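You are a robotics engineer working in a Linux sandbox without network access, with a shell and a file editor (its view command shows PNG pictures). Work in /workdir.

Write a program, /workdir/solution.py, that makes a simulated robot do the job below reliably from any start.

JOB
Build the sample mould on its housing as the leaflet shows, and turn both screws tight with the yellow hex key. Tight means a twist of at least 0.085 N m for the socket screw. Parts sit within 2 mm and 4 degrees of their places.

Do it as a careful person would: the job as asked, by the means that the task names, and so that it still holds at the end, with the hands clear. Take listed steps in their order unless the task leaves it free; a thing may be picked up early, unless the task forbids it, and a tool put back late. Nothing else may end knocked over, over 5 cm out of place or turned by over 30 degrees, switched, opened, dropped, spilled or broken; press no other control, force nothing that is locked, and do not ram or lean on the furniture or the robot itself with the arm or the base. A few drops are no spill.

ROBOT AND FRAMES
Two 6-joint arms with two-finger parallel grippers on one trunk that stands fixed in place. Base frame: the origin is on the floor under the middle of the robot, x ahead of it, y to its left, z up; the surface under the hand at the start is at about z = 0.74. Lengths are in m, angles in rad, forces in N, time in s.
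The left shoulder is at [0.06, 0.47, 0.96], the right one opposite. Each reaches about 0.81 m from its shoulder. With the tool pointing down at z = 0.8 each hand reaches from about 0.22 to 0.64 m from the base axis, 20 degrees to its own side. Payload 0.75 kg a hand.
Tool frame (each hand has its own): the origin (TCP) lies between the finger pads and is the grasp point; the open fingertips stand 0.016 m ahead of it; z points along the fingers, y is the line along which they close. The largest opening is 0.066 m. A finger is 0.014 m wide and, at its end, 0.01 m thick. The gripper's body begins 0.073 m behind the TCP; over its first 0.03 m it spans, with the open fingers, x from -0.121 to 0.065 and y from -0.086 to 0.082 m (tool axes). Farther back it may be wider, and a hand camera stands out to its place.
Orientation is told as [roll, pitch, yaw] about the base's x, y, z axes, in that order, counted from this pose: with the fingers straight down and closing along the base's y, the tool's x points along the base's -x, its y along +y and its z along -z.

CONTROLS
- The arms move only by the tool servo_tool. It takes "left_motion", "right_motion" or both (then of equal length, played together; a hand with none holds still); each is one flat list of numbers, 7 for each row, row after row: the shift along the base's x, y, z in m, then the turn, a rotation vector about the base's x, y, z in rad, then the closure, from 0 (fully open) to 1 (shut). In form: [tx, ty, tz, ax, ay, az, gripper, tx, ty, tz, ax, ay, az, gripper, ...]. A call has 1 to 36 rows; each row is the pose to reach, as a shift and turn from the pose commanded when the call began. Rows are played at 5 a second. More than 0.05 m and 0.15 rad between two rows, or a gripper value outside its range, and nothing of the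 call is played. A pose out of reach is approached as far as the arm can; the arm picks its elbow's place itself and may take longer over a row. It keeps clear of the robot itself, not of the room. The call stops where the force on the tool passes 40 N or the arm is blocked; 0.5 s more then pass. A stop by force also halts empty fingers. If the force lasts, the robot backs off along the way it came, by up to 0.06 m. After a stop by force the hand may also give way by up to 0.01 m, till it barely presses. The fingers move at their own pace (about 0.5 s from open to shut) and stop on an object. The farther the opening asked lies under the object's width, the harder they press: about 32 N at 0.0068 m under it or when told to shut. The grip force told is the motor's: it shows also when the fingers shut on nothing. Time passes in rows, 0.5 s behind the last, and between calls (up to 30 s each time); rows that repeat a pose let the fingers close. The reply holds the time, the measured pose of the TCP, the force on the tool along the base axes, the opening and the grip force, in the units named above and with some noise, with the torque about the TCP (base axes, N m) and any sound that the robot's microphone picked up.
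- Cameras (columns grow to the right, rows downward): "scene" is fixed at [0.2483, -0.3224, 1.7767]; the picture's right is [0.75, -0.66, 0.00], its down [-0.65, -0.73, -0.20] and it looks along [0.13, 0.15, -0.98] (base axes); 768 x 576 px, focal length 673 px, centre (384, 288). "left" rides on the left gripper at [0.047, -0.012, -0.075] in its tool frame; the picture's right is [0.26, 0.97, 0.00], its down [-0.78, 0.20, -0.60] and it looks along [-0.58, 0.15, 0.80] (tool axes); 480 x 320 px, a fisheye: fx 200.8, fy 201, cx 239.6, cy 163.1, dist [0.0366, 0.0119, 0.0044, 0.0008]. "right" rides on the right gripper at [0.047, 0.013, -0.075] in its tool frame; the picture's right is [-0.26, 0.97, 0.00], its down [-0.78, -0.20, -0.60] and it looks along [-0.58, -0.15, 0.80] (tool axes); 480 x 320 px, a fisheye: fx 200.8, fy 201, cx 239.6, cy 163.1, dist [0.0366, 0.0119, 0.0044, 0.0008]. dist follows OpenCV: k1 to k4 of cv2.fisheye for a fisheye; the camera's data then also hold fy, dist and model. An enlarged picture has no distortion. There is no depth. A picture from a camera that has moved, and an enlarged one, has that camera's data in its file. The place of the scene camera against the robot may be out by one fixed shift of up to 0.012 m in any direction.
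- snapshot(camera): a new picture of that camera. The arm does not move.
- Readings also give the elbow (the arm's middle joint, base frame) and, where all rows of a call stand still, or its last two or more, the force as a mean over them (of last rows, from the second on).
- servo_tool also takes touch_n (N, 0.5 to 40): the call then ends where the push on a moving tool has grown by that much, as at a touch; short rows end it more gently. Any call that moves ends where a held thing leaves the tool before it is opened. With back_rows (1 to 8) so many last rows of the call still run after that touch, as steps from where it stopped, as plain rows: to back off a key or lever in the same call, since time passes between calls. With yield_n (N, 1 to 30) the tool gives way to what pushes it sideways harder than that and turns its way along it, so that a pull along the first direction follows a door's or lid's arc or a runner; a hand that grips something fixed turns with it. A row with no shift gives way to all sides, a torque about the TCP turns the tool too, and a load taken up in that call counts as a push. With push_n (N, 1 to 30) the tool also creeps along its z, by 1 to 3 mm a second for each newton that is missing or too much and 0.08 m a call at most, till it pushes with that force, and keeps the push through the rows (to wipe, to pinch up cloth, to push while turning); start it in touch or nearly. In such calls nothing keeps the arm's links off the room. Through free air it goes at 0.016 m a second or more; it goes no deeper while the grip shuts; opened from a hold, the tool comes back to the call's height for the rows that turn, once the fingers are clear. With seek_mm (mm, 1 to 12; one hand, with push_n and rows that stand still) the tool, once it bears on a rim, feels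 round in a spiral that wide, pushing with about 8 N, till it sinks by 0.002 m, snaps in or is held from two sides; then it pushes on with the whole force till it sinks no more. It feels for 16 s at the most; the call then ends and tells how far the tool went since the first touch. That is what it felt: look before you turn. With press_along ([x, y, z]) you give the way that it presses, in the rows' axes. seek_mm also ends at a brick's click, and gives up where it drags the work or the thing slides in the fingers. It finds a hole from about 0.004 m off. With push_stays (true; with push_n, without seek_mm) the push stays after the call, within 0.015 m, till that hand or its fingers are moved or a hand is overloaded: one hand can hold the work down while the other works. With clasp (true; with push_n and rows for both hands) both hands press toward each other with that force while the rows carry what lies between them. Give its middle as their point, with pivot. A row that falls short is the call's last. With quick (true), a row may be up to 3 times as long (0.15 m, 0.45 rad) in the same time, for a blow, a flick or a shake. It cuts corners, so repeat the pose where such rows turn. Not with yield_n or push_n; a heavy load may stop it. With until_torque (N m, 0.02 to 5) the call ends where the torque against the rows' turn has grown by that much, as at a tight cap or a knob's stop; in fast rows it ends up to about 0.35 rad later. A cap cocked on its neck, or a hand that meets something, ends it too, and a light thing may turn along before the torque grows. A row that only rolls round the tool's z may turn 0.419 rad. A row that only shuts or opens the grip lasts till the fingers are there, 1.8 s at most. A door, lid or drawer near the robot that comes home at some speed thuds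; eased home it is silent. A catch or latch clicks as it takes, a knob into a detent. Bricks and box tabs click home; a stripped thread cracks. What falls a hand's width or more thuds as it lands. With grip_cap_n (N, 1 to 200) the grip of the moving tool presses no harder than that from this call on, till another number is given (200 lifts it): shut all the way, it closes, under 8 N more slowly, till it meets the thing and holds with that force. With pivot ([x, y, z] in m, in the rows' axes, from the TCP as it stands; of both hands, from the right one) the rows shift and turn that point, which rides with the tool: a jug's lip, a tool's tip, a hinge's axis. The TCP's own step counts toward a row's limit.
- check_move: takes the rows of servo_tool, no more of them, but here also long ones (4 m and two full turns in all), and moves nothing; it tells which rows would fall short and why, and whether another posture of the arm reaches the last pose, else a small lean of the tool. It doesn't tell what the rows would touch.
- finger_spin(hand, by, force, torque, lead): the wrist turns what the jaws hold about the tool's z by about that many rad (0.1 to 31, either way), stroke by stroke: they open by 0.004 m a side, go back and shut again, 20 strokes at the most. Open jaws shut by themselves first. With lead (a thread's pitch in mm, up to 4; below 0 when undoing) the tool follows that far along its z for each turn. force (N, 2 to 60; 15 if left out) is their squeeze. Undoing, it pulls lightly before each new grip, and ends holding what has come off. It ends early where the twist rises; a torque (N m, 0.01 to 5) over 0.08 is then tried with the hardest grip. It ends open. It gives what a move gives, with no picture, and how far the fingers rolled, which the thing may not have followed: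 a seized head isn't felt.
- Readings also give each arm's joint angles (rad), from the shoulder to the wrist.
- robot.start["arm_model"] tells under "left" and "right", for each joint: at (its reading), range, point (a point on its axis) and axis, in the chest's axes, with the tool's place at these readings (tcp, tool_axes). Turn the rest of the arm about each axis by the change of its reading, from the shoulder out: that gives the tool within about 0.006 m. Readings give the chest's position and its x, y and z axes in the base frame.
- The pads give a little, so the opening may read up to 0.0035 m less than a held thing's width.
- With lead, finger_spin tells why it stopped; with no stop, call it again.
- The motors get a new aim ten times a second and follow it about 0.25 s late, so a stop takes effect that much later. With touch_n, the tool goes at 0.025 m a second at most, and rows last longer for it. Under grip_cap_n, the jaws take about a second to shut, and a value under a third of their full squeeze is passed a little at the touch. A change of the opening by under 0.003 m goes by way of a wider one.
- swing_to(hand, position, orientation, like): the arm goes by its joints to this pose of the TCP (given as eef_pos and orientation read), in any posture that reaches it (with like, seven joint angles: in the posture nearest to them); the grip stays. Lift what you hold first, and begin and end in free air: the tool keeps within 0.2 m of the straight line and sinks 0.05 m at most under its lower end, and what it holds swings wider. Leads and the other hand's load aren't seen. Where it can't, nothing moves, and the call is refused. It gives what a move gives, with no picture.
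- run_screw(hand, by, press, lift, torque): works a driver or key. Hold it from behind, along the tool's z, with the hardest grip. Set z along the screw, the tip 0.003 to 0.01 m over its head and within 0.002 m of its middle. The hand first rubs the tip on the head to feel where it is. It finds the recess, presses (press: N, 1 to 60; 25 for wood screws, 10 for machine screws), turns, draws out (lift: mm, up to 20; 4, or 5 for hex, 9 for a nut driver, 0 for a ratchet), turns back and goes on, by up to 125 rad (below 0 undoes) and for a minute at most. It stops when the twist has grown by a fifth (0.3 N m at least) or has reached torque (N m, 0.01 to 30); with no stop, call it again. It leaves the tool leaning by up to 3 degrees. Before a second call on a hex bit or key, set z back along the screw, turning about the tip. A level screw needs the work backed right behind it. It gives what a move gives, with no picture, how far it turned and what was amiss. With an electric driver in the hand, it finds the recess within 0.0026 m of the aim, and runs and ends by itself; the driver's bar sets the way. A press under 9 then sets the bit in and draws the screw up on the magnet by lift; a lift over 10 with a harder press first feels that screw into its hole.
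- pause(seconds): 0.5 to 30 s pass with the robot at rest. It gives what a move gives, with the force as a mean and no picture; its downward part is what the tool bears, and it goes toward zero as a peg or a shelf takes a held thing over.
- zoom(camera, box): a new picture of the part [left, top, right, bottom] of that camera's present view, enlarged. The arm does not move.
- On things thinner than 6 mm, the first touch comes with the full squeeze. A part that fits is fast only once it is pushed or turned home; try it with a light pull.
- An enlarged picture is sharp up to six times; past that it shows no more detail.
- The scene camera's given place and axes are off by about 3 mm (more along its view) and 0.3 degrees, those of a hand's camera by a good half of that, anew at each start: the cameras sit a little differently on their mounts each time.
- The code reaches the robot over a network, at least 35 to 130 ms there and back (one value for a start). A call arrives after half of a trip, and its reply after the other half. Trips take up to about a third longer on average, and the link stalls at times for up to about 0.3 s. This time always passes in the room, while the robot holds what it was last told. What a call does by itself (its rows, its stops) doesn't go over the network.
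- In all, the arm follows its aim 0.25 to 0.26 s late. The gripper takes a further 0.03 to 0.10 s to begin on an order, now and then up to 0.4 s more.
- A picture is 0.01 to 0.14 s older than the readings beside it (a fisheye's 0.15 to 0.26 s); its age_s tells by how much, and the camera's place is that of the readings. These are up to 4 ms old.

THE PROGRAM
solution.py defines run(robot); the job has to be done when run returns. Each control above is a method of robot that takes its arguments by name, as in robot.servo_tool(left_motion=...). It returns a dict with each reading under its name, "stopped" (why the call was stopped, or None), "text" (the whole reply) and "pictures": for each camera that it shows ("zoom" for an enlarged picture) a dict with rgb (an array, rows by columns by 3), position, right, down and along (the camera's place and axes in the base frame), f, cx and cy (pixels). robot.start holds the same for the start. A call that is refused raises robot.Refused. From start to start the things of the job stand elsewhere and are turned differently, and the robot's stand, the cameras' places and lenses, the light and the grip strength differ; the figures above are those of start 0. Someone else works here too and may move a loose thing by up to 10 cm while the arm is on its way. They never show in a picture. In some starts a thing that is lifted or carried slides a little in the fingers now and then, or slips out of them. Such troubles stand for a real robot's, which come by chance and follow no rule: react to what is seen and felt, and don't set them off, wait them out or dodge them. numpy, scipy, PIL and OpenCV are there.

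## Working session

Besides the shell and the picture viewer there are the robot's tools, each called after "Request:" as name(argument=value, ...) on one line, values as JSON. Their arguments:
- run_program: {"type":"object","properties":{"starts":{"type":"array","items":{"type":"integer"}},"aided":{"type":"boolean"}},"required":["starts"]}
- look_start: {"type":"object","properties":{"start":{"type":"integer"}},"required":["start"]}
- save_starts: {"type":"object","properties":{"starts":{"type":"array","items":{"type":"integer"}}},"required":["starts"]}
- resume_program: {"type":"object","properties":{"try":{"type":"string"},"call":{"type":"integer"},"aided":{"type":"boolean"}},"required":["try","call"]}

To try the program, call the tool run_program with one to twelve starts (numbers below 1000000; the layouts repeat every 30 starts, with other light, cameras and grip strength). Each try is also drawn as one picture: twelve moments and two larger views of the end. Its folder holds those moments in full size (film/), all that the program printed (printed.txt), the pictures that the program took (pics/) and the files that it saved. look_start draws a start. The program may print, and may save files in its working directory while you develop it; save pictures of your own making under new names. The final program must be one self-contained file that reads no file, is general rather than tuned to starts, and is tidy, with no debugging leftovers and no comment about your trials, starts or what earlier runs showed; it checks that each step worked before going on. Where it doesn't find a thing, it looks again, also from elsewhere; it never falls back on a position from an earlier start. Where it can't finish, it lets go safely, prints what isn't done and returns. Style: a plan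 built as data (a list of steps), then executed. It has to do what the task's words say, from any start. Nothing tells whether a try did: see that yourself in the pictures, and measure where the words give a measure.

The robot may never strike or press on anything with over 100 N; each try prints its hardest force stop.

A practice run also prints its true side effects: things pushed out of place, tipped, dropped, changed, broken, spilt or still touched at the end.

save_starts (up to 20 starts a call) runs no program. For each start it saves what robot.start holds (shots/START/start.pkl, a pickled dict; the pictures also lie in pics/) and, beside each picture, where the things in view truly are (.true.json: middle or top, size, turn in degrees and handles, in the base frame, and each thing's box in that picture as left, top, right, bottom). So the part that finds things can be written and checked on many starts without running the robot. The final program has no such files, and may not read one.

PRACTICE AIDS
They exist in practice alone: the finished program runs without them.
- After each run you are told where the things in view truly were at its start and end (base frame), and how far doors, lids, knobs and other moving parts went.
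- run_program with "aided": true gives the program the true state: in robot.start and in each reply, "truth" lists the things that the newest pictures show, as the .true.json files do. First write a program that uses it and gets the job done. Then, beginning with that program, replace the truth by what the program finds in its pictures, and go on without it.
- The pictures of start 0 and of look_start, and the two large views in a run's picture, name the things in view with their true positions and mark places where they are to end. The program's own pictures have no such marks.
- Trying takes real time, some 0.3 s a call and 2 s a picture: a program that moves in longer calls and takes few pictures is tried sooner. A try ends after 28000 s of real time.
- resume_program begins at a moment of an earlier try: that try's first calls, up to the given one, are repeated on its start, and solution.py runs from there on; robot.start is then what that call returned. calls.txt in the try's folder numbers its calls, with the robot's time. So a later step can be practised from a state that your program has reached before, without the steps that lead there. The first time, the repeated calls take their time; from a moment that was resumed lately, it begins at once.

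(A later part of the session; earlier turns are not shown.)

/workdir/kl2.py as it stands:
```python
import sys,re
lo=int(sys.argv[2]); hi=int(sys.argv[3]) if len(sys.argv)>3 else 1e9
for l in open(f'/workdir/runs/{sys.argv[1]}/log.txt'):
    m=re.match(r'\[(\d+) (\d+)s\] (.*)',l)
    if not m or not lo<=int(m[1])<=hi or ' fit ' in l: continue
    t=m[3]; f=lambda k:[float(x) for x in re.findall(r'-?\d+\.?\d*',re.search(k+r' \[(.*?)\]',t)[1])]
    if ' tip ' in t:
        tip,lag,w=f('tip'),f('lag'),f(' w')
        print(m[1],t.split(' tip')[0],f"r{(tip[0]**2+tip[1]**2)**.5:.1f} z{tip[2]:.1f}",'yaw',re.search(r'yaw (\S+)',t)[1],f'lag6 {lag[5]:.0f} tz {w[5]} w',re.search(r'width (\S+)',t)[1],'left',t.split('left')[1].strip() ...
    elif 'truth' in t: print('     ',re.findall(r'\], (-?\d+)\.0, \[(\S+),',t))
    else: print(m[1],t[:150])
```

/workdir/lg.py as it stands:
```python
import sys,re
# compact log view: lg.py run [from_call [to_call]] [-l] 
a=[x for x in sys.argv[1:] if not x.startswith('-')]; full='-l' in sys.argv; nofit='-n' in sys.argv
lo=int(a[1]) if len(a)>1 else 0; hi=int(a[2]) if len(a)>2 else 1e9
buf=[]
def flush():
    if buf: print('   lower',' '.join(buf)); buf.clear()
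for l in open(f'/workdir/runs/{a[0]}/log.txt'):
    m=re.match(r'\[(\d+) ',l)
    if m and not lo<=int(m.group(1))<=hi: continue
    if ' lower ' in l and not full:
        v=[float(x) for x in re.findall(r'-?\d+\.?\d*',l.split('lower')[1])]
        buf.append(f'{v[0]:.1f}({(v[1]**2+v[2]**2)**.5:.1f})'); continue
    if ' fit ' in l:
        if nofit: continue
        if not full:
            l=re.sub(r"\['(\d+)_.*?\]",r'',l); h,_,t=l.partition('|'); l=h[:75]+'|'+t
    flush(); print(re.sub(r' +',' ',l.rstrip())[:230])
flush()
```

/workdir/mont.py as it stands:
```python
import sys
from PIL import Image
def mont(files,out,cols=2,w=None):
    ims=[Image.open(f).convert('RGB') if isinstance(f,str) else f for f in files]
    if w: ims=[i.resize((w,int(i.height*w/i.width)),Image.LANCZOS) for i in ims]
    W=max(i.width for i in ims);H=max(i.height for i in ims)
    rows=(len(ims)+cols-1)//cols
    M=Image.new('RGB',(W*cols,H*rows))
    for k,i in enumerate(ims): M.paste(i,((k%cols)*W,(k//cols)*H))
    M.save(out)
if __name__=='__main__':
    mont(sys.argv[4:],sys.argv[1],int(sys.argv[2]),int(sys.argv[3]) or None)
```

View /workdir/v/a.png

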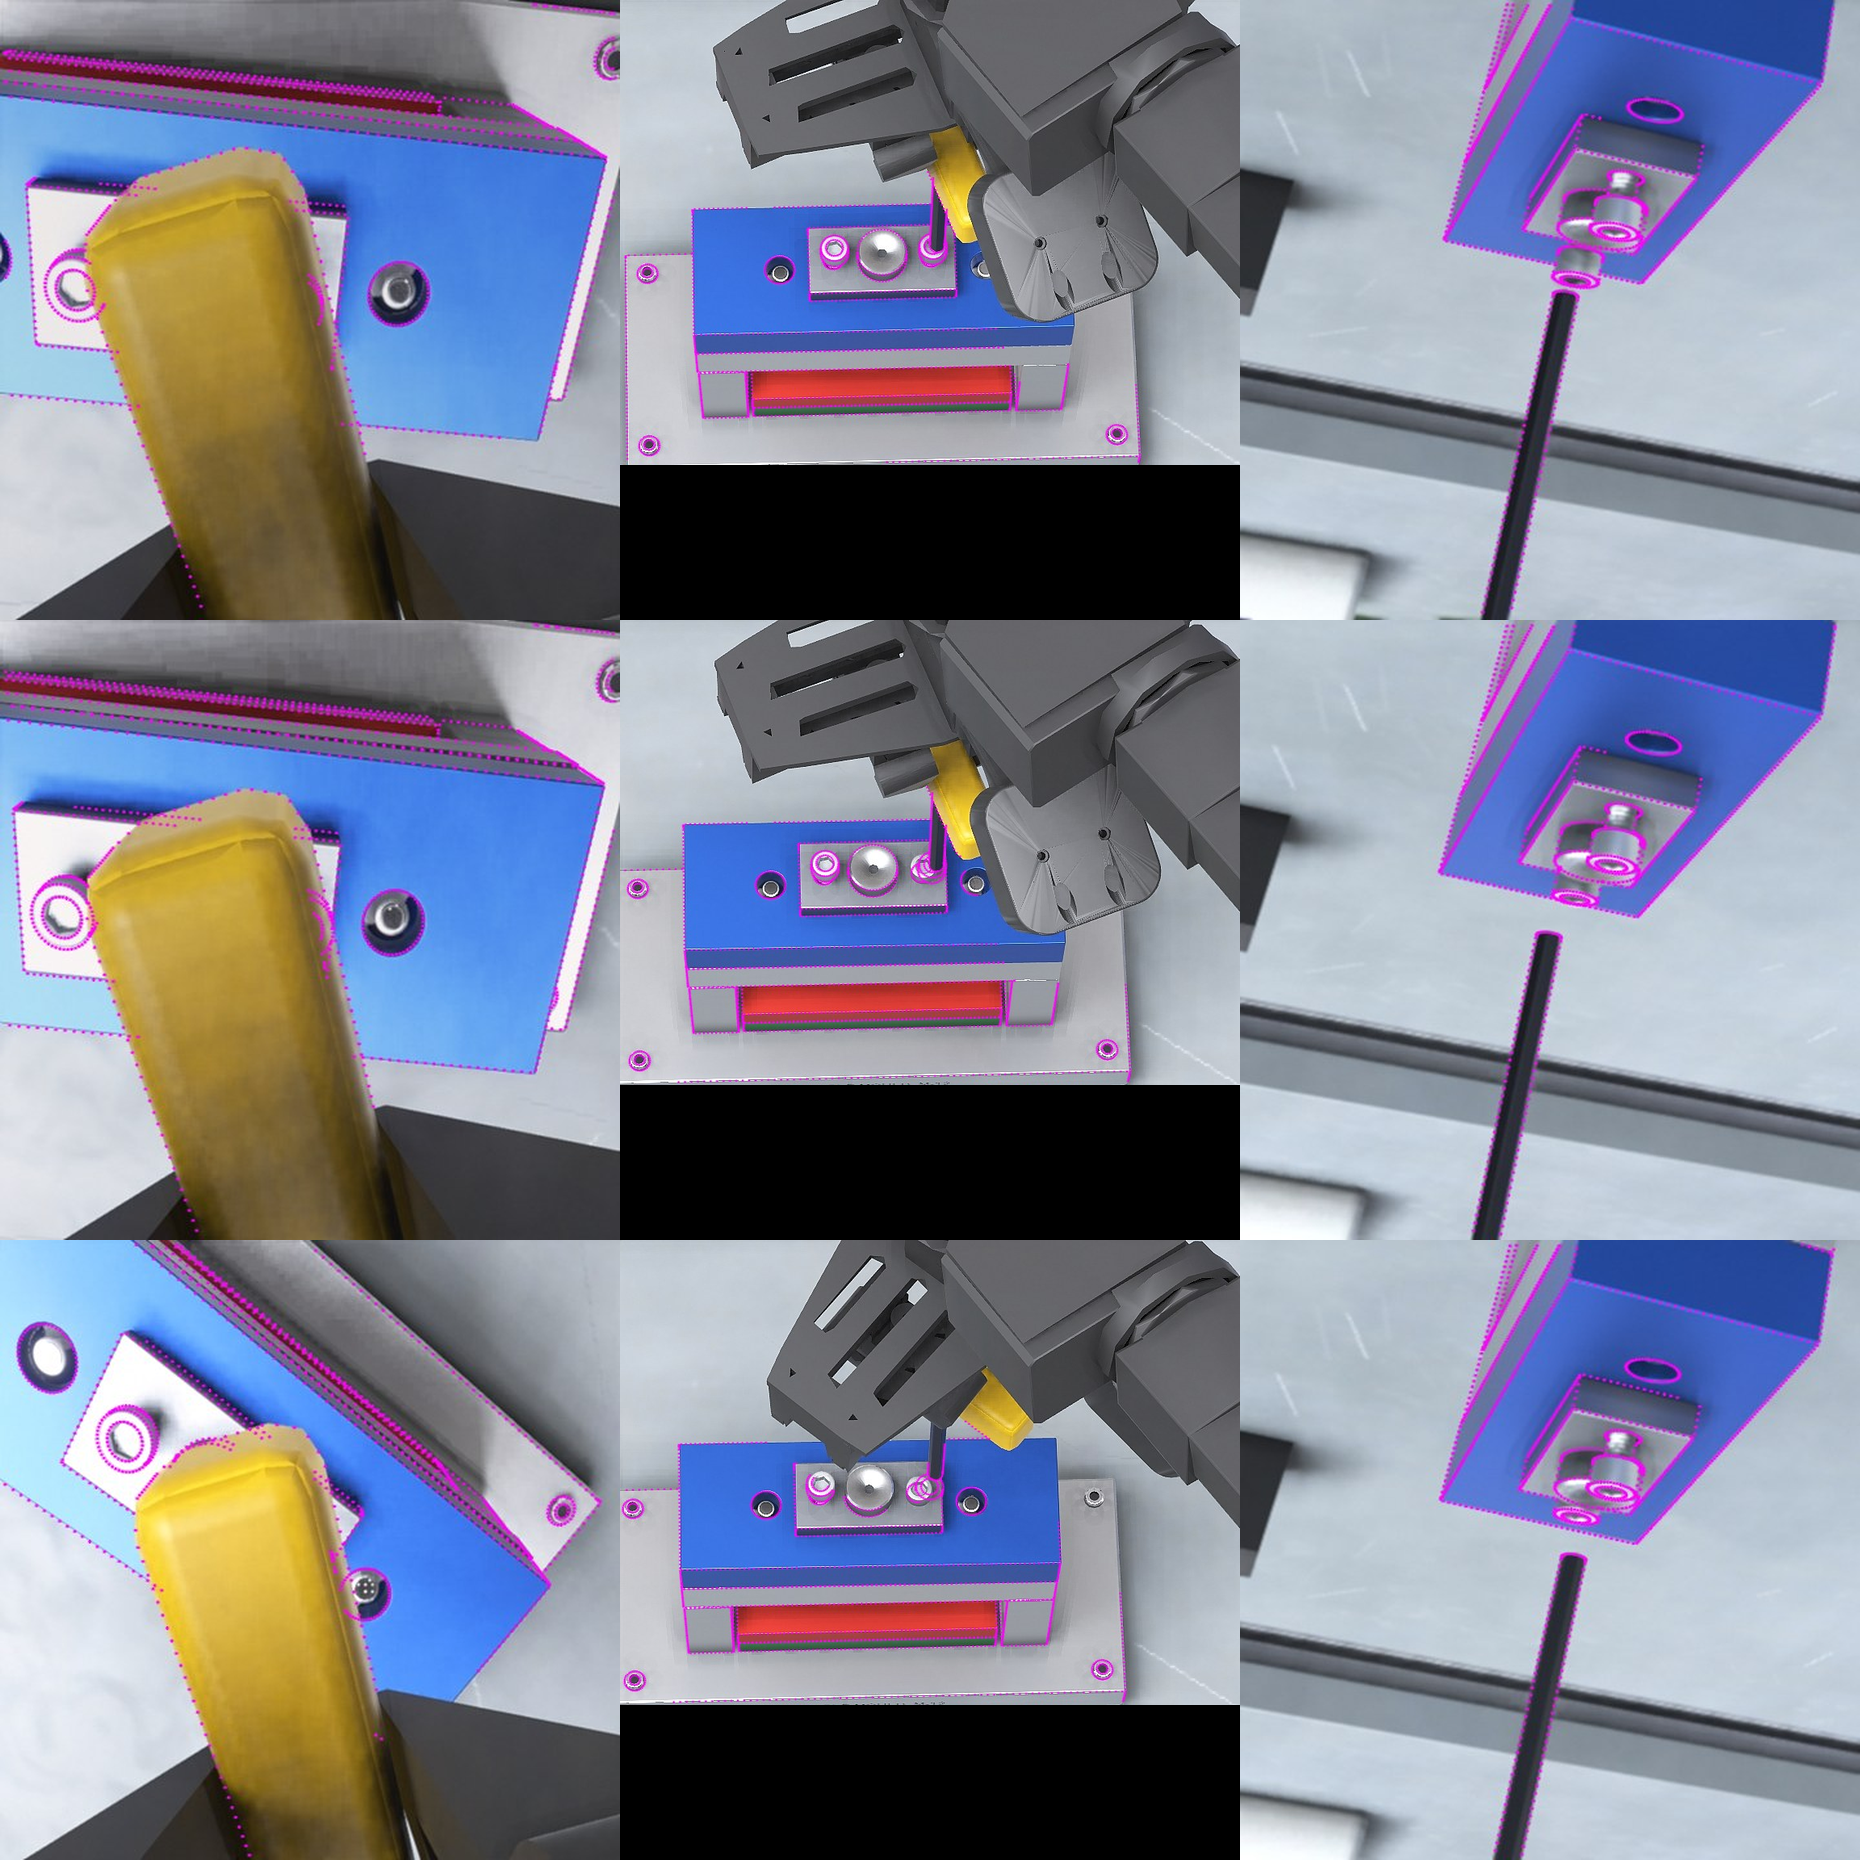

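```bash
cd /workdir && for r in 033_start28 033_start29 033_start45 033_start50 032_start21 032_start22; do echo == $r; python3 kl2.py $r 0 | grep -E "turned|stopped|free|pushed|#####.*(tighten|key)|PRINT.*tight" | awk '{ if ($2=="turned") printf "T(%s %s %s) ", $3,$4,$NF; else if ($2=="stopped") printf "S(%s %s %s) ",$3,$4,$NF; else if ($2=="free") printf "F(%.2f %s) ",$3,$NF; else if ($2=="pushed") printf "P "; else printf "\n  %s %s %s %s: ", $1,$3,$4,$5 }'; echo; done; echo; python3 kl2.py 033_start25 1626 | grep -E "turned|stopped|free|pushed|PRINT" | awk '{ if ($2=="turned") printf "T(%s %s %s) ", $3,$4,$NF; else if ($2=="stopped") printf "S(%s %s %s) ",$3,$4,$NF; else if ($2=="free") printf ""; else if ($2=="pushed") printf "P "; else printf "\n  %s %s %s %s: ", $1,$3,$4,$5 }'; grep -A22 "EXC" runs/033_start25/log.txt | tail -14
```

```text
== 033_start28

  995 tighten the first: T(r0.8 z-3.5 1730) T(r0.4 z-3.7 1401) T(r0.6 z-3.4 1109) T(r0.9 z-3.9 834) T(r1.2 z-0.7 530) 
  1105 Trouble tighten the: T(r0.7 z-3.5 270) T(r0.8 z-0.9 0) F(0.00 103) 
  1246 servo_tool stopped in: S(r0.5 z-3.7 26) P F(0.56 99) 
  1253 tighten the second: T(r0.7 z-3.5 1718) T(r0.4 z-3.4 1390) T(r0.3 z-3.5 1097) T(r0.3 z-3.2 820) T(r0.9 z-0.9 521) T(r0.4 z-3.7 232) 
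  1363 servo_tool stopped in: S(r1.1 z-2.5 38) P F(0.40 32) 
  1370 put the key: 
  1406 The mould is: 
== 033_start29

  1078 tighten the first: T(r1.8 z-1.0 1713) T(r1.1 z-1.1 1442) T(r1.2 z-2.8 1140) T(r1.6 z-3.5 789) T(r1.8 z-3.9 521) T(r1.6 z-3.8 226) 
  1212 servo_tool stopped in: S(r1.1 z-3.7 0) P F(0.50 40) 
  1219 tighten the second: T(r0.7 z-1.0 1899) T(r0.5 z-1.3 1809) T(r0.6 z-3.9 1707) T(r0.4 z-1.4 1601) T(r0.8 z-1.5 1490) T(r1.1 z-3.9 1392) T(r1.1 z-1.4 1265) T(r1.1 z-1.3 1164) T(r0.9 z-0.4 1060) T(r0.8 z-3.9 973) T(r1.0 z-1.1 846) T(r0.9 z-1.2 737) T(r1.3 z-3.7 652) T(r0.8 z-1.5 552) T(r1.2 z-1.3 453) T(r0.8 z-1.6 337) T(r1.1 z-1.5 244) T(r1.1 z-1.2 138) F(0.00 155) T(r0.9 z-1.5 32) F(0.00 53) 
  1469 servo_tool stopped in: S(r0.7 z-4.0 0) P F(0.50 54) 
  1478 put the key: 
  1534 The mould is: 
== 033_start45

  1083 tighten the first: T(r0.3 z-3.8 1719) T(r1.1 z-1.6 1417) T(r0.5 z-1.1 1112) T(r0.2 z-1.0 824) T(r0.7 z-4.7 538) T(r0.6 z-3.9 197) F(0.00 202) 
  1221 servo_tool stopped in: S(r0.4 z-3.9 0) P F(0.72 37) 
  1228 tighten the second: T(r0.5 z-1.8 1928) T(r0.5 z-1.6 1880) T(r0.6 z-4.0 1801) T(r0.7 z-1.6 1733) T(r0.2 z-1.5 1677) T(r0.6 z-1.3 1549) T(r1.1 z-3.9 1434) T(r0.2 z-0.9 1372) T(r0.5 z-1.3 1284) T(r0.8 z-3.8 1207) T(r0.6 z-1.3 1123) T(r0.4 z-1.1 1073) T(r0.5 z-0.5 1005) T(r0.5 z-1.3 961) T(r0.7 z2.9 861) T(r0.8 z-1.1 824) T(r1.1 z-1.0 723) T(r0.7 z-3.1 669) T(r0.3 z-0.9 573) T(r0.3 z-0.6 497) T(r1.0 z-4.0 423) T(r0.8 z-1.0 345) T(r1.0 z-1.2 301) T(r1.9 z-0.1 214) F(0.00 187) T(r0.9 z-0.6 105) F(0.00 91) T(r1.0 z-0.9 5) F(0.00 -2) 
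  1573 servo_tool stopped in: S(r1.0 z-2.7 0) P F(0.46 -5) 
  1580 put the key: 
  1623 The mould is: 
== 033_start50

  981 tighten the first: T(r0.1 z-4.2 1707) T(r0.2 z-1.2 1385) T(r0.4 z-1.4 1071) T(r0.3 z-4.0 751) T(r1.0 z-0.3 453) T(r0.9 z-1.5 117) F(0.00 182) 
  1105 servo_tool stopped in: S(r0.7 z-3.6 0) P F(0.48 115) 
  1111 tighten the second: T(r0.6 z-4.3 1794) T(r0.7 z-3.9 1500) T(r1.0 z-4.0 1224) T(r0.9 z-4.3 933) T(r1.5 z-4.1 600) T(r0.9 z-4.1 327) T(r1.6 z-0.3 33) F(0.00 148) 
  1223 servo_tool stopped in: S(r1.1 z-2.8 74) P F(0.46 113) 
  1229 put the key: 
  1270 The mould is: 
== 032_start21

  741 swing_to stopped (right: 
  1031 tighten the first: T(r0.7 z-1.2 1851) T(r1.2 z-0.9 1582) T(r1.2 z-3.1 1305) T(r1.0 z-0.0 1027) T(r1.3 z0.3 804) T(r1.1 z-2.6 548) 
  1177 Trouble tighten the: T(r0.6 z-1.3 871) T(r2.1 z-4.1 751) T(r0.7 z-1.5 600) T(r1.0 z-3.9 462) T(r0.9 z-1.3 281) T(r2.2 z-4.4 219) T(r1.0 z-4.0 31) F(0.00 61) 
  1379 servo_tool stopped in: S(r1.3 z-3.2 35) P F(0.17 49) 
  1395 servo_tool stopped in: S(r0.7 z-2.8 34) P F(0.66 2) 
  1401 tighten the second: T(r1.6 z-1.1 1802) T(r1.0 z-0.9 1609) T(r1.1 z-0.8 1423) T(r1.6 z-0.7 1207) T(r1.5 z-0.5 1021) T(r1.5 z-2.7 835) T(r2.1 z-2.5 613) T(r1.2 z-2.2 411) T(r2.3 z-2.2 233) T(r1.7 z-2.1 54) F(0.00 -61) T(r1.2 z0.8 0) F(0.00 51) T(r2.0 z0.3 0) F(0.00 21) T(r1.4 z-2.7 0) F(0.00 148) 
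  1642 Trouble tighten the: T(r1.5 z-4.2 363) T(r1.2 z-3.4 251) T(r1.8 z-4.1 121) F(0.00 57) 
  1788 servo_tool stopped in: S(r1.2 z-3.2 4) P F(0.54 52) 
  1795 put the key: 
  1835 The mould is: 
== 032_start22

  760 servo_tool stopped in: 
  1164 Trouble mount the: 
  1548 tighten the first: T(r1.4 z-3.3 1652) T(r0.7 z-3.2 1344) T(r0.7 z-3.0 1036) T(r0.5 z-3.4 738) T(r0.4 z-3.2 439) T(r0.7 z-0.5 128) F(0.00 267) 
  1678 Trouble tighten the: 
  1784 servo_tool stopped in: S(r0.5 z-1.9 0) P F(0.27 43) 
  1790 tighten the second: T(r0.3 z-0.5 1687) T(r0.6 z-3.5 1424) T(r0.4 z-0.7 1129) T(r0.8 z-3.4 893) T(r0.4 z-3.0 600) T(r0.5 z-3.6 306) T(r0.6 z-0.9 0) F(0.00 78) 
  1911 servo_tool stopped in: S(r2.0 z-3.1 0) P F(0.38 5) 
  1918 put the key: 
  1976 The mould is: 


  1626 Trouble tighten the: T(r0.3 z1.4 -394) T(r0.5 z1.8 -461) T(r0.2 z2.2 -542) T(r0.7 z2.4 -684) T(r0.4 z2.4 -622) T(r0.2 z2.3 -547) T(r0.4 z2.1 -573) T(r0.1 z2.2 -556) T(r0.3 z2.2 -599) T(r0.5 z2.5 -580) T(r0.2 z2.4 -596) T(r0.5 z2.4 -571) T(r0.1 z2.2 -512) T(r0.6 z2.5 -544) T(r0.5 z2.4 -623) 
  2320 Trouble tighten the: T(r1.6 z-1.8 -1156) T(r1.8 z-1.2 -1263) T(r1.7 z-1.2 -1333) T(r1.1 z-1.1 -1449) T(r1.1 z-0.7 -1555) T(r0.8 z-0.8 -1524) T(r1.2 z-0.6 -1634) T(r1.8 z-0.6 -1684) T(r1.1 z-0.5 -1728) T(r1.3 z0.2 -1875) T(r1.3 z0.2 -1952) 
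  2665 Trouble tighten the: T(r0.5 z0.4 -1990) T(r0.7 z0.6 -2137) T(r0.4 z1.2 -2268) T(r1.4 z0.7 -2217) T(r3.3 z-6.5 -2393) T(r3.3 z-6.6 -2454) T(r2.9 z-6.0 -2507) T(r2.8 z-5.8 -2626) T(r2.8 z-5.9 -2635) T(r3.0 z-6.0 -2631) T(r2.8 z-5.2 -2734) T(r2.9 z-5.4 -2745) T(r2.3 z-5.2 -2868) T(r3.2 z-5.4 -2835) T(r3.0 z-5.2 -2878) T(r2.6 z-4.8 -2998) T(r3.2 z-4.8 -2982) T(r2.6 z-5.1 -2948) T(r2.3 z-5.0 -2955) T(r3.8 z-5.2 -2916) T(r2.7 z-5.1 -2894) 
  3139 Trouble tighten the: T(r0.8 z-5.4 -2941) T(r1.0 z-5.4 -2901) T(r1.2 z-5.6 -2885) T(r0.7 z-5.4 -2880) T(r1.0 z-5.6 -2876) T(r0.7 z-5.6 -2883) T(r1.2 z-5.4 -2898) T(r0.9 z-5.4 -2902) T(r0.8 z-5.9 -2885) T(r0.8 z-5.9 -2904) T(r1.5 z-5.7 -2896) T(r0.9 z-5.7 -2871) T(r0.5 z-5.5 -2895) T(r1.0 z-5.3 -2882) T(r0.4 z-5.6 -2891)     ~~~~~~~~~~~~^^
  File "solution.py", line 2657, in measure
    cell.watch(self.arm, [t for t in cell.things if t is self.key or cell.housing in t.lineage()], points,
    ~~~~~~~~~~^^^^^^^^^^^^^^^^^^^^^^^^^^^^^^^^^^^^^^^^^^^^^^^^^^^^^^^^^^^^^^^^^^^^^^^^^^^^^^^^^^^^^^^^^^^^
               [self.key] + cell.all_of('cavity plate'))
               ^^^^^^^^^^^^^^^^^^^^^^^^^^^^^^^^^^^^^^^^^
  File "solution.py", line 2404, in watch
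    fit = self.study(views, things, sure)
  File "solution.py", line 1545, in study
    fit = self.belief.fit(views, things, self.things).run(tries)
  File "solution.py", line 2924, in frun
    t0 = time.process_time(); _run(s, *a, **k)
                              ~~~~^^^^^^^^^^^^
  File "solution.py", line 543, in run
```

```bash
cd /workdir && cat src/e_belief.py src/c_fit.py; sed -n 120,153p src/y_dev.py
```

```text
# ---------------------------------------------------------------- what is known, and how well

class Belief:
    """The joint covariance of all poses and of the arms' errors: an extended Kalman filter."""

    def __init__(self):
        self.P = np.zeros((0, 0))
        self.slots = {}

    def enter(self, node, spread):
        """Start afresh with this node."""
        if node not in self.slots:
            self.slots[node] = slice(len(self.P), len(self.P) + len(spread))
            self.P = block_diag(self.P, spread)
        self.fade(node, np.zeros(len(spread)), spread)

    def loosen(self, node, spread):
        self.fade(node, np.ones(len(spread)), spread)

    def fade(self, node, kept, spread):
        slot = self.slots[node]
        self.P[slot] *= kept[:, None]
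        self.P[:, slot] *= kept
        self.P[slot, slot] += spread

    def sensitivity(self, nodes):
        G = np.zeros((6 * len(nodes), len(self.P)))
        for k, node in enumerate(nodes):
            G[6 * k:6 * k + 6, self.slots[node]] = node.sensitivity()
        return G

    def spread(self, nodes):
        G = self.sensitivity(nodes)
        return G @ self.P @ G.T + 1e-12 * np.eye(len(G))

    def fit(self, views, things, blockers=()):
        nodes = [n for node in list(things) + [view.node for view in views] for n in node.lineage()]
        free = [node for node in dict.fromkeys(nodes) if node in self.slots]
        return Fit(views, things, free, self.spread(free), blockers)

    def absorb(self, fit):
        """Take over a fit's result, and what follows from it for everything else."""
        offset = fit.offset()
        fit.undo()
        gain = np.linalg.solve(fit.prior, self.sensitivity(fit.free) @ self.P).T
        self.P -= gain @ (fit.prior - fit.covariance) @ gain.T
        self.P = (self.P + self.P.T) / 2
        for node, slot in self.slots.items():
            node.correct(gain[slot] @ offset)


# ---------------------------------------------------------------- pictures and edge fitting

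DIRECTIONS = 8


def camera_pose(picture):
    axes = np.array([picture['right'], picture['down'], picture['along']], float).T
    u, _, vt = np.linalg.svd(axes)
    return pose(picture['position'], u @ vt)


class View:
    """An undistorted picture, the node of its camera and the things that may block it."""

    def __init__(self, picture, node, screens=()):
        self.rgb = np.asarray(picture['rgb'])[..., :3]
        self.f = float(picture['f'])
        self.centre = np.array([picture['cx'], picture['cy']], float) - 0.5
        self.size = np.array(self.rgb.shape[1::-1])
        self.node, self.screens = node, list(screens)
        self.maps = {}

    @cached_property
    def smooth(self):
        return cv2.GaussianBlur(self.rgb.astype(np.float32), (0, 0), 0.8)

    @cached_property
    def edges(self):
        return oriented_edges(self.smooth)

    def part(self, low, high, scale=1.0):
        """The view between two corners, at another scale."""
        low = np.clip(low, 0, self.size - 16).astype(int)
        high = np.clip(high, low + 16, self.size).astype(int)
        rgb = cv2.resize(self.rgb[low[1]:high[1], low[0]:high[0]], None, fx=scale, fy=scale, interpolation=cv2.INTER_AREA)
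        cx, cy = (self.centre + 0.5 - low) * scale
        return View(dict(rgb=rgb, f=self.f * scale, cx=cx, cy=cy), self.node, self.screens)

    def around(self, points, margin):
        pixels = self.project(points)[0]
        return self.part(pixels.min(0) - margin, pixels.max(0) + margin)

    def project(self, points):
        local = carry(inv(self.node.world), points)
        depth = np.maximum(local[..., 2:], 1e-4)
        return self.centre + self.f * local[..., :2] / depth, local[..., 2]

    def inside(self, pixels, border=3):
        return np.all((pixels > border) & (pixels < self.size - 1 - border), -1)

    def on_plane(self, pixels, height):
        T = self.node.world
        flat_rays = (np.asarray(pixels, float) - self.centre) / self.f
        rays = np.concatenate([flat_rays, np.ones_like(flat_rays[..., :1])], -1) @ T[:3, :3].T
        return T[:3, 3] + rays * ((height - T[2, 3]) / rays[..., 2:])

    def colours(self, pixels):
        pixels = np.asarray(pixels, np.float32)
        grid = pixels.reshape(len(pixels), -1, 2)
        found = cv2.remap(self.smooth, grid[..., 0], grid[..., 1], cv2.INTER_LINEAR, borderMode=cv2.BORDER_REPLICATE)
        return found.reshape(pixels.shape[:-1] + (3,))

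    def edge_evidence(self, blur, directions, pixels):
        """How much of an edge lies across these directions near these pixels."""
        shrink = max(1, blur // 2)
        if blur not in self.maps:
            kernel = np.ones((2 * int(blur / 2 + 0.5) + 1,) * 2, np.uint8)
            self.maps[blur] = np.array([
                cv2.GaussianBlur(cv2.dilate(m, kernel)[::shrink, ::shrink], (0, 0), 0.6 * blur / shrink)
                for m in self.edges])
        maps = self.maps[blur]
        columns, rows = (np.clip((pixels[..., k] / shrink + 0.5).astype(np.int32), 0, maps.shape[2 - k] - 1)
                         for k in (0, 1))
        return maps[directions, rows, columns] * np.float32(1 / 255)

    def straight_evidence(self, blur, directions, pixels):
        """The same, less for edges that run the other way."""
        crossed = (directions + DIRECTIONS // 2) % DIRECTIONS
        return self.edge_evidence(blur, directions, pixels) - 0.5 * self.edge_evidence(blur, crossed, pixels)

    def clear(self, points, things):
        return in_sight(self.node.world[:3, 3], points, [(t.shape, t.world) for t in things], self.screens)


def in_sight(eye, points, bodies, screens):
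    """Which points no body and no screen hides from the eye. Screens are less exact, so they count as larger."""
    seen = np.ones(len(points), bool)
    lengths = np.linalg.norm(points - eye, axis=1)
    rays = (points - eye) / lengths[:, None]

    def passing(middle, radius):
        along = np.clip(rays @ middle, 0, lengths)
        return seen & (middle @ middle - along * (2 * rays @ middle - along) < (radius + 2 * MM) ** 2)

    for (shape, T), grown in [(b, -0.12 * MM) for b in bodies] + [(s, 0.3 * MM) for s in screens]:
        if not shape.solids or not passing(carry(T, shape.middle) - eye, shape.radius).any():
            continue
        local_eye, local = (eye - T[:3, 3]) @ T[:3, :3], (points - T[:3, 3]) @ T[:3, :3]
        for solid in shape.solids:
            near = passing(carry(T, solid.middle) - eye, solid.radius)
            if near.any() and solid.outside(local_eye) > grown:
                seen[near] = ~solid.hides(local_eye, local[near], grown)
    return seen


def oriented_edges(image, level=3.0):
    """For each direction, how clearly an edge lies across it: from 0 to 255."""
    gx = cv2.Sobel(image, cv2.CV_32F, 1, 0, scale=1 / 8)
    gy = cv2.Sobel(image, cv2.CV_32F, 0, 1, scale=1 / 8)
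    xx, yy, xy = (cv2.GaussianBlur(np.einsum('ijk,ijk->ij', a, b) / 3, (0, 0), 0.7) for a, b in ((gx, gx), (gy, gy), (gx, gy)))
    del gx, gy
    power = np.hypot(xx - yy, 2 * xy) + 1e-6
    weight, cos, sin = 255 * power / (power + level ** 2), (xx - yy) / power, 2 * xy / power
    angles = np.arange(DIRECTIONS, dtype=np.float32) * np.float32(2 * np.pi / DIRECTIONS)
    return [(weight * np.maximum(cos * np.cos(a) + sin * np.sin(a), 0) ** 2 + 0.5).astype(np.uint8) for a in angles]


class Trace:
    """The edge points of one thing in one view, and how they move with the free nodes."""

    def __init__(self, view, thing, others, free, spacing, whole=False):
        camera, T = view.node.world, thing.world
        eye = carry(inv(T), camera[:3, 3])
        step = spacing * max(norm(eye) - 0.03, 0.05) / view.f
        points, directions, numbers = thing.shape.edge_points(eye, step)
        points, directions = carry(T, points), directions @ T[:3, :3].T
        pixels, depth = view.project(points)
        along = view.project(points + 1e-4 * directions)[0] - pixels
        speed = np.linalg.norm(along, axis=1)
        keep = (whole | view.inside(pixels)) & (depth > 0.02) & (speed * depth > 0.2e-4 * view.f)
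        keep[keep] = in_sight(camera[:3, 3], points[keep], [(t.shape, t.world) for t in others], () if whole else view.screens)
        self.view, self.thing = view, thing
        self.pixels, self.numbers, points = pixels[keep], numbers[keep], points[keep]
        self.points, self.along = points, along[keep] / speed[keep, None]
        self.normals = self.along[:, ::-1] * [-1, 1]
        self.directions = np.round(np.arctan2(*self.normals.T[::-1]) / np.pi * DIRECTIONS).astype(int) % DIRECTIONS
        slope = (self.pixels - view.centre) / view.f
        lens = (camera[:3, :2].T[None] - slope[..., None] * camera[:3, 2]) * (view.f / depth[keep])[:, None, None]
        self.motion = np.zeros((len(points), 2, 6 * len(free)))
        for k, node in enumerate(free):
            sign = (node in thing.lineage()) - (node in view.node.lineage())
            if sign:
                W = node.world
                arms = np.cross((points - W[:3, 3])[:, None], lens)
                self.motion[..., 6 * k:6 * k + 6] = sign * np.concatenate([lens @ W[:3, :3], arms @ W[:3, :3]], -1)
        self.rows = np.einsum('ni,nij->nj', self.normals, self.motion)

    def search(self, reach):
        """The strongest few edges along each point's normal: their offsets and how sure each is."""
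        steps = np.arange(-reach - 1.5, reach + 1.6, 0.5)
        line = self.pixels[:, None] + steps[None, :, None] * self.normals[:, None]
        profile = sum(self.view.colours(line + s * self.along[:, None]) for s in (-1.5, 0, 1.5)) / 3
        slope = np.sqrt(((profile[:, 2:] - profile[:, :-2]) ** 2).mean(-1))
        left, middle, right = slope[:, :-2], slope[:, 1:-1], slope[:, 2:]
        peaks = np.where((middle > left) & (middle >= right), middle, 0)
        best = np.argsort(-peaks, 1)[:, :4]
        a, b, c, height = (np.take_along_axis(m, best, 1) for m in (left, middle, right, peaks))
        self.offsets = steps[2:-2][best] + 0.25 * (c - a) / np.maximum(2 * b - a - c, 1e-3) * (height > 0)
        self.sureness = height ** 2 / (height ** 2 + 2.5 ** 2) * np.sqrt(height / np.maximum(height[:, :1], 1e-6))


class Fit:
    """Moves the free nodes until the things' edges lie on the edges in the views."""

    def __init__(self, views, things, free, prior, blockers=()):
        self.views, self.things, self.free = list(views), list(things), list(free)
        self.blockers = list(dict.fromkeys(self.things + list(blockers)))
        self.start = [node.T.copy() for node in self.free]
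        self.prior = self.covariance = prior
        self.support, self.seen = {}, {}

    def traces(self, spacing):
        found = [Trace(view, thing, self.blockers, self.free, spacing) for view in self.views for thing in self.things]
        return [trace for trace in found if len(trace.pixels) > 2]

    def offset(self):
        steps = [inv(T) @ node.T for T, node in zip(self.start, self.free)]
        return np.concatenate([np.r_[S[:3, 3], rotvec(S)] for S in steps])

    def move(self, step):
        for node, part in zip(self.free, step.reshape(-1, 6)):
            Node.correct(node, part)

    def undo(self):
        for T, node in zip(self.start, self.free):
            node.T = T.copy()

    def run(self, tries=800):
        """Search as widely as the prior asks for, then refine."""
        traces = self.traces(9)
        if traces:
            root = np.linalg.cholesky(self.prior)
            rows = np.vstack([t.rows for t in traces]) @ root
            sweeps, ways = np.linalg.svd(rows / np.sqrt(len(rows)), full_matrices=False)[1:]
            if norm(sweeps) > 2.5:
                self.rough(traces, root @ ways[sweeps > 0.5][:8].T, norm(sweeps), tries)
            self.fine((7, 4, 3) if norm(sweeps) > 1.2 else (4, 3))
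        return self

    def rough(self, traces, root, sweep, tries):
        """A random search over the prior, narrowing round the best guesses."""
        random = np.random.default_rng(0)
        size = root.shape[1]
        guesses = random.standard_normal((tries, size)) * random.choice([0.7, 1.4], (tries, 1))
        guesses[0] = 0
        count = sum(len(t.pixels) for t in traces)
        for blur in [b for b in (12, 8, 8, 5, 5, 3, 3, 2, 2) if b <= max(3, 0.7 * sweep)]:
            score = -0.004 * (guesses ** 2).sum(1)
            for t in traces:
                moves = (t.motion @ root).reshape(-1, size).astype(np.float32)
                at = (guesses.astype(np.float32) @ moves.T).reshape(tries, -1, 2) + t.pixels.astype(np.float32)
                score = score + t.view.edge_evidence(blur, t.directions, at).sum(1) / count
            best = guesses[np.argsort(-score)[:tries // 25]]
            parents = best[(random.random(tries) ** 2 * len(best)).astype(int)]
            mix = best[random.integers(len(best), size=tries)] - best[random.integers(len(best), size=tries)]
            guesses = parents + mix * random.random((tries, 1)) * 0.7 + random.standard_normal((tries, size)) * min(
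                0.3, 0.25 * blur / sweep)
            guesses[:len(best)] = best
        self.move(root @ guesses[0])

    def fine(self, reaches=(8, 4, 3)):
        """Least squares on the edges found near each point, each weighed by how well it agrees."""
        information = np.linalg.inv(self.prior)
        for reach in reaches:
            traces = self.traces(5)
            self.support, self.seen = dict.fromkeys(self.things, 0.0), dict.fromkeys(self.things, 0)
            if not traces:
                break
            for t in traces:
                t.search(reach)
            rows = np.vstack([t.rows for t in traces])
            offsets = np.vstack([t.offsets for t in traces])
            sureness = np.vstack([t.sureness for t in traces])
            share = np.concatenate([1 / np.sqrt(np.bincount(t.numbers)[t.numbers]) for t in traces])
            pull, step = information @ self.offset(), np.zeros(len(information))
            for width in np.geomspace(reach / 2, max(0.8, reach / 6), 7):
                misses = offsets - (rows @ step)[:, None]
                likely = sureness * np.exp(-0.5 * (misses / width) ** 2)
                weights = likely / (likely.sum(1, keepdims=True) + 0.15)
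                scaled = weights * share[:, None] / max(0.6, 0.5 * width) ** 2
                normal = rows.T @ (rows * scaled.sum(1)[:, None]) + information
                step = np.linalg.solve(normal, rows.T @ (scaled * offsets).sum(1) - pull)
            self.covariance = np.linalg.inv(normal)
            self.move(step)
            hits = (sureness * np.exp(-0.5 * (misses / 1.2) ** 2)).max(1)
            for t, part in zip(traces, np.split(hits, np.cumsum([len(t.pixels) for t in traces]))):
                self.support[t.thing] += part.sum()
                self.seen[t.thing] += len(part)
        return self

    def quality(self, things=None):
        """The share of the things' visible edges that the views bear out."""
        things = self.things if things is None else things
        return sum(self.support.get(t, 0) for t in things) / (sum(self.seen.get(t, 0) for t in things) + 5)

    def spread(self, node):
        k = 6 * self.free.index(node)
        return self.covariance[k:k + 6, k:k + 6]
def check(s, r):
    REC[-1]['cmd'] = s.command; _check(s, r)
Arm.check = check
def dump(): pickle.dump(REC, open('rec.pkl', 'wb'))

def tr(cell,name='socket screw'):
    return [(t['centre'],t['yaw'],t['foot_top_z']) for t in cell.robot.truth or [] if t['name']==name]
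def state(s,*a):
    L=inv(s.cell.housing.world)@s.key.world
    log(*a,'tip',np.round(s.tip,2),'yaw',round(s.angle/DEG,1),'lean',np.round(L[:2,2]/DEG,1),'lag',np.round((s.arm.q-s.arm.command)*1e3,1),'w',s.arm.wrench,'width',s.arm.width,'left',round(s.turns_left*360))
    if a[0]=='measured' and s.cell.robot.truth: log('   truth',tr(s.cell))
Driving.state=state

_carry_out, _main, _print = carry_out, run, print
def print(*a, **k):
    if not k: log('PRINT', *a); a = [' '.join(map(str, a))[:110]]
    _print(*a, **k)
def carry_out(fitter, step):
    log('#####', step.title, f'cpu={time.process_time():.0f}')
    ok = _carry_out(fitter, step); checkpoint(fitter, str([s.title for s in PLAN].index(step.title))); dump(); return ok
def run(robot):
    try: _main(Spy(robot))
    except OverBudget: dump(); _print('over budget')
    log('END', f'cpu={time.process_time():.0f}'); _print(f'calls {CALLS[0]} time {NOW[0]:.0f} cpu {time.process_time():.0f}')
_scan = Surveyor.scan
def scan(s):
    v = _scan(s); cv2.imwrite(f'ov/{CALLS[0]:04d}_scan.jpg', v.rgb[..., ::-1], [1, 90]); return v
Surveyor.scan = scan
_seek = Surveyor.seek
def seek(s, view, area=None):
    if s.missing() and s.stocked or area is not None:
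        checkpoint(s, f'seek{CALLS[0]}', dict(rgb=np.asarray(view.rgb).astype(np.uint8), f=view.f, centre=view.centre, node=view.node, area=area))
    return _seek(s, view, area)
Surveyor.seek = seek
```

```bash
cd /workdir && python3 lg.py 033_start26 590 890 -n | grep -v CHECKPOINT | cut -c1-170 | head -70; echo ======; python3 lg.py 033_start27 55 200 -n | grep -v CHECKPOINT | cut -c1-170 | head -50
```

```text
   lower 106.0(1.0) 105.0(1.0) 102.9(0.5) 99.2(0.5) 90.9(1.0) 81.2(0.2) 72.6(0.2) 63.8(0.3) 55.0(0.6) 46.4(0.1) 39.8(0.4) 39.3(0.3) 38.3(0.1) 38.3(0.3) 36.4(0.6) 36.3(0.7
[611 779s] grip right 26.6 -> 26.8 [-0.22 0.39 0.61 -0.01 0.25 0.03]
[621 784s] seated spring [ 0.53 -0.07 0.05 0.26 0.03 -0. ]
[621 784s] ##### mount the core plate cpu=235
[621 784s] chain core plate cpu=0.2 none
[625 798s] reconsider core plate [(213, np.float64(0.84), 0), (214, np.float64(0.84), 0), (150, np.float64(0.8), 180)]
[625 798s] chain core plate cpu=0.2 none
[629 810s] reconsider core plate [(213, np.float64(0.82), 0), (217, np.float64(0.83), 2), (81, np.float64(0.65), 172)]
[655 831s] chain core plate cpu=0.1 none
[655 831s] PRINT Trouble mount the core plate no grip leads the core plate to its place
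[674 844s] seek core plate False [0.89 0.89 0.89] (array([0.672, 0.114, 0.74 ]), 19, 0)
[674 844s] seek core plate True [0.77 0.75 0.64] (array([0.653, 0.052, 0.804]), 27, 81)
[674 844s] chain core plate cpu=0.1 none
[677 882s] reconsider core plate [(99, np.float64(0.82), 0), (98, np.float64(0.82), 0), (64, np.float64(0.78), 180)]
[677 882s] chain core plate cpu=0.1 none
[677 882s] PRINT Trouble mount the core plate no grip leads the core plate to its place
[695 891s] seek core plate False [0.65 0.65 0.65] (array([0.672, 0.114, 0.74 ]), 19, 0)
[695 891s] seek core plate True [0.73 0.65 0.63] (array([0.253, 0.176, 0.776]), -90, 95)
[695 891s] chain core plate cpu=0.0 none
[698 928s] reconsider core plate [(-58, np.float64(0.23), 95), (-14, np.float64(0.36), 117), (45, np.float64(0.7), 62)]
[698 928s] chain core plate cpu=0.0 none
[698 928s] right core plate [ 0.88 -0. 0.47] cpu=1.9 left G[2.0, 4.0, 17.0] [0.22, 0.2] dir[-0.53, -0.06, -0.85] op66 -> [0.45, 0.2] dir[0.0, -0.17, -0.98] op66 (np.float
[705 942s] reconsider core plate [(-132, np.float64(0.22), 62), (-93, np.float64(0.24), 19), (-34, np.float64(0.36), 158)]
[705 942s] PRINT Trouble mount the core plate the core plate is not where it was
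[725 950s] seek core plate False [0.64 0.64 0.64] (array([0.672, 0.114, 0.74 ]), 19, 0)
[725 950s] seek core plate True [0.81 0.7 0.69] (array([0.652, 0.047, 0.831]), 27, 81)
[725 950s] chain core plate cpu=0.0 none
[728 988s] reconsider core plate [(-187, np.float64(0.11), 81), (-135, np.float64(0.11), 7), (-85, np.float64(0.15), 166)]
[728 988s] PRINT Trouble mount the core plate the core plate is not where it was
[746 996s] seek core plate False [0.65 0.65 0.65] (array([0.672, 0.114, 0.74 ]), 19, 0)
[746 996s] seek core plate True [0.81 0.73 0.69] (array([0.659, 0.052, 0.816]), 27, 81)
[746 996s] chain core plate cpu=0.0 none
[749 1033s] reconsider core plate [(-191, np.float64(0.1), 81), (-128, np.float64(0.14), 7), (-87, np.float64(0.16), 169)]
[749 1033s] PRINT Trouble mount the core plate the core plate is not where it was
[767 1041s] seek core plate False [0.64 0.64 0.64] (array([0.672, 0.114, 0.74 ]), 19, 0)
[767 1041s] seek core plate True [0.73 0.65 0.62] (array([0.254, 0.177, 0.772]), -90, 95)
[767 1041s] chain core plate cpu=0.0 none
[770 1081s] reconsider core plate [(-167, np.float64(0.1), 95), (-27, np.float64(0.39), 149), (-63, np.float64(0.32), 31)]
[770 1081s] PRINT Trouble mount the core plate the core plate is not where it was
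[788 1090s] seek core plate False [0.64 0.64 0.64] (array([0.672, 0.114, 0.74 ]), 19, 0)
[788 1090s] seek core plate True [0.65 0.64 0.58] (array([0.657, 0.055, 0.796]), 28, 81)
[805 1090s] seek core plate False [0.64 0.64 0.64] (array([0.672, 0.114, 0.74 ]), 19, 0)
[805 1090s] seek core plate True [0.64 0.58 0.53] (array([0.231, 0.284, 0.811]), 6, 85)
[808 1161s] seek core plate False [0.34 0.33 0.23] (array([0.23 , 0.139, 0.74 ]), 56, 0)
[808 1161s] seek core plate True [0.8 0.78 0.72] (array([0.25 , 0.263, 0.769]), -87, 66)
[808 1161s] chain core plate cpu=0.0 none
[811 1184s] reconsider core plate [(77, np.float64(0.68), 66), (75, np.float64(0.68), 66), (88, np.float64(0.7), 114)]
[811 1184s] chain core plate cpu=0.0 none
[811 1184s] right core plate [-0.91 -0. 0.41] cpu=0.1 none None
[811 1184s] PRINT Trouble mount the core plate no grip leads the core plate to its place
[829 1193s] seek core plate False [0.65 0.65 0.65] (array([0.672, 0.114, 0.74 ]), 19, 0)
[829 1193s] seek core plate True [0.64 0.59 0.57] (array([0.231, 0.285, 0.81 ]), 6, 85)
[846 1193s] seek core plate False [0.65 0.65 0.65] (array([0.672, 0.114, 0.74 ]), 19, 0)
[846 1193s] seek core plate True [0.73 0.68 0.62] (array([0.253, 0.156, 0.777]), -90, 95)
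[846 1193s] chain core plate cpu=0.0 none
[849 1262s] reconsider core plate [(-166, np.float64(0.18), 95), (154, np.float64(0.71), 109), (126, np.float64(0.69), 71)]
[849 1262s] chain core plate cpu=0.0 none
[849 1262s] right core plate [-0.95 0. -0.32] cpu=2.2 left G[-8.0, 2.0, 7.0] [0.24, 0.16] dir[-0.5, -0.63, -0.59] op66 -> [0.44, 0.19] dir[0.66, 0.38, -0.64] op66 (np.flo
[853 1271s] reconsider core plate [(-137, np.float64(0.17), 109), (64, np.float64(0.58), 88), (96, np.float64(0.64), 92)]
[853 1271s] chain core plate cpu=0.0 none
[853 1271s] right core plate [ 1. -0. -0.04] cpu=0.0 none None
[858 1281s] reconsider core plate [(-68, np.float64(0.27), 94), (68, np.float64(0.63), 100), (61, np.float64(0.61), 80)]
[858 1281s] chain core plate cpu=0.0 none
[858 1281s] right core plate [ 0.99 -0.01 -0.17] cpu=0.0 none None
[862 1286s] reconsider core plate [(-7, np.float64(0.4), 100), (28, np.float64(0.52), 96), (1, np.float64(0.44), 85)]
[885 1304s] PRINT Trouble mount the core plate the core plate is not where it was
[887 1314s] PRINT Not done: mount the core plate; set the core insert in; mount the cavity plate; set the sprue bush in; set the first screw in; set the second screw in; 
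[887 1314s] END cpu=578
======
[56 136s] reconsider ejector plate [(182, np.float64(0.82), 0), (182, np.float64(0.82), 0), (157, np.float64(0.86), 180)]
[80 156s] PRINT Trouble mount the ejector plate the ejector plate is not where it was
[99 166s] seek ejector plate False [0.9 0.9 0.9] (array([0.634, 0.026, 0.74 ]), 10, 0)
[99 166s] seek ejector plate True [0.84 0.84 0.84] (array([0.635, 0.026, 0.738]), -170, 1)
[99 166s] chain ejector plate cpu=0.0 none
[102 187s] reconsider ejector plate [(84, np.float64(0.82), 0), (84, np.float64(0.83), 0), (74, np.float64(0.88), 179)]
[102 187s] chain ejector plate cpu=0.0 none
[120 217s] grip right 10.6 -> 18.8 [ 0.3 -0.21 0.3 0.14 0.06 -0.2 ]
[140 238s] grip right 33.6 -> 32.6 [ 3.92 -0.37 0.88 -0.1 -0.44 -0.39]
[147 243s] chain ejector plate cpu=0.0 none
[147 243s] PRINT Trouble mount the ejector plate no grip leads the ejector plate to its place
[166 258s] seek ejector plate False [0.65 0.65 0.65] (array([0.634, 0.027, 0.74 ]), 10, 0)
[166 258s] seek ejector plate True [0.61 0.61 0.61] (array([0.634, 0.027, 0.738]), -170, 1)
[183 258s] seek ejector plate False [0.65 0.65 0.65] (array([0.634, 0.027, 0.74 ]), 10, 0)
[183 258s] seek ejector plate True [0.61 0.61 0.6 ] (array([0.634, 0.027, 0.738]), -170, 1)
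[186 292s] seek ejector plate False [0.75 0.75 0.75] (array([0.635, 0.026, 0.74 ]), 11, 0)
[186 292s] seek ejector plate True [0.42 0.34 0.32] (array([0.6 , 0.089, 0.778]), -28, 44)
[186 292s] chain ejector plate cpu=0.0 none
[189 304s] reconsider ejector plate [(91, np.float64(0.83), 0), (93, np.float64(0.84), 0), (81, np.float64(0.89), 179)]
[189 304s] chain ejector plate cpu=0.0 none
[189 304s] PRINT Trouble mount the ejector plate no grip leads the ejector plate to its place
```

```bash
cd /workdir && ls runs/033_start26/ov/*scan* runs/033_start27/ov/*scan* | tr '\n' ' '; python3 mont.py v/a.png 2 900 $(ls runs/033_start26/ov/*scan* | head -1) $(ls runs/033_start26/ov/*scan* | tail -1) $(ls runs/033_start27/ov/*scan* | head -1) $(ls runs/033_start27/ov/*scan* | tail -1)
```

```text
runs/033_start26/ov/0019_scan.jpg runs/033_start26/ov/0104_scan.jpg runs/033_start26/ov/0121_scan.jpg runs/033_start26/ov/0208_scan.jpg runs/033_start26/ov/0233_scan.jpg runs/033_start26/ov/0674_scan.jpg runs/033_start26/ov/0695_scan.jpg runs/033_start26/ov/0725_scan.jpg runs/033_start26/ov/0746_scan.jpg runs/033_start26/ov/0767_scan.jpg runs/033_start26/ov/0788_scan.jpg runs/033_start26/ov/0805_scan.jpg runs/033_start26/ov/0829_scan.jpg runs/033_start26/ov/0846_scan.jpg runs/033_start27/ov/0019_scan.jpg runs/033_start27/ov/0099_scan.jpg runs/033_start27/ov/0166_scan.jpg runs/033_start27/ov/0183_scan.jpg runs/033_start27/ov/0207_scan.jpg runs/033_start27/ov/0224_scan.jpg runs/033_start27/ov/0248_scan.jpg runs/033_start27/ov/0265_scan.jpg runs/033_start27/ov/0289_scan.jpg runs/033_start27/ov/0306_scan.jpg runs/033_start27/ov/0330_scan.jpg runs/033_start27/ov/0347_scan.jpg runs/033_start27/ov/0374_scan.jpg runs/033_start27/ov/0391_scan.jpg 
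```

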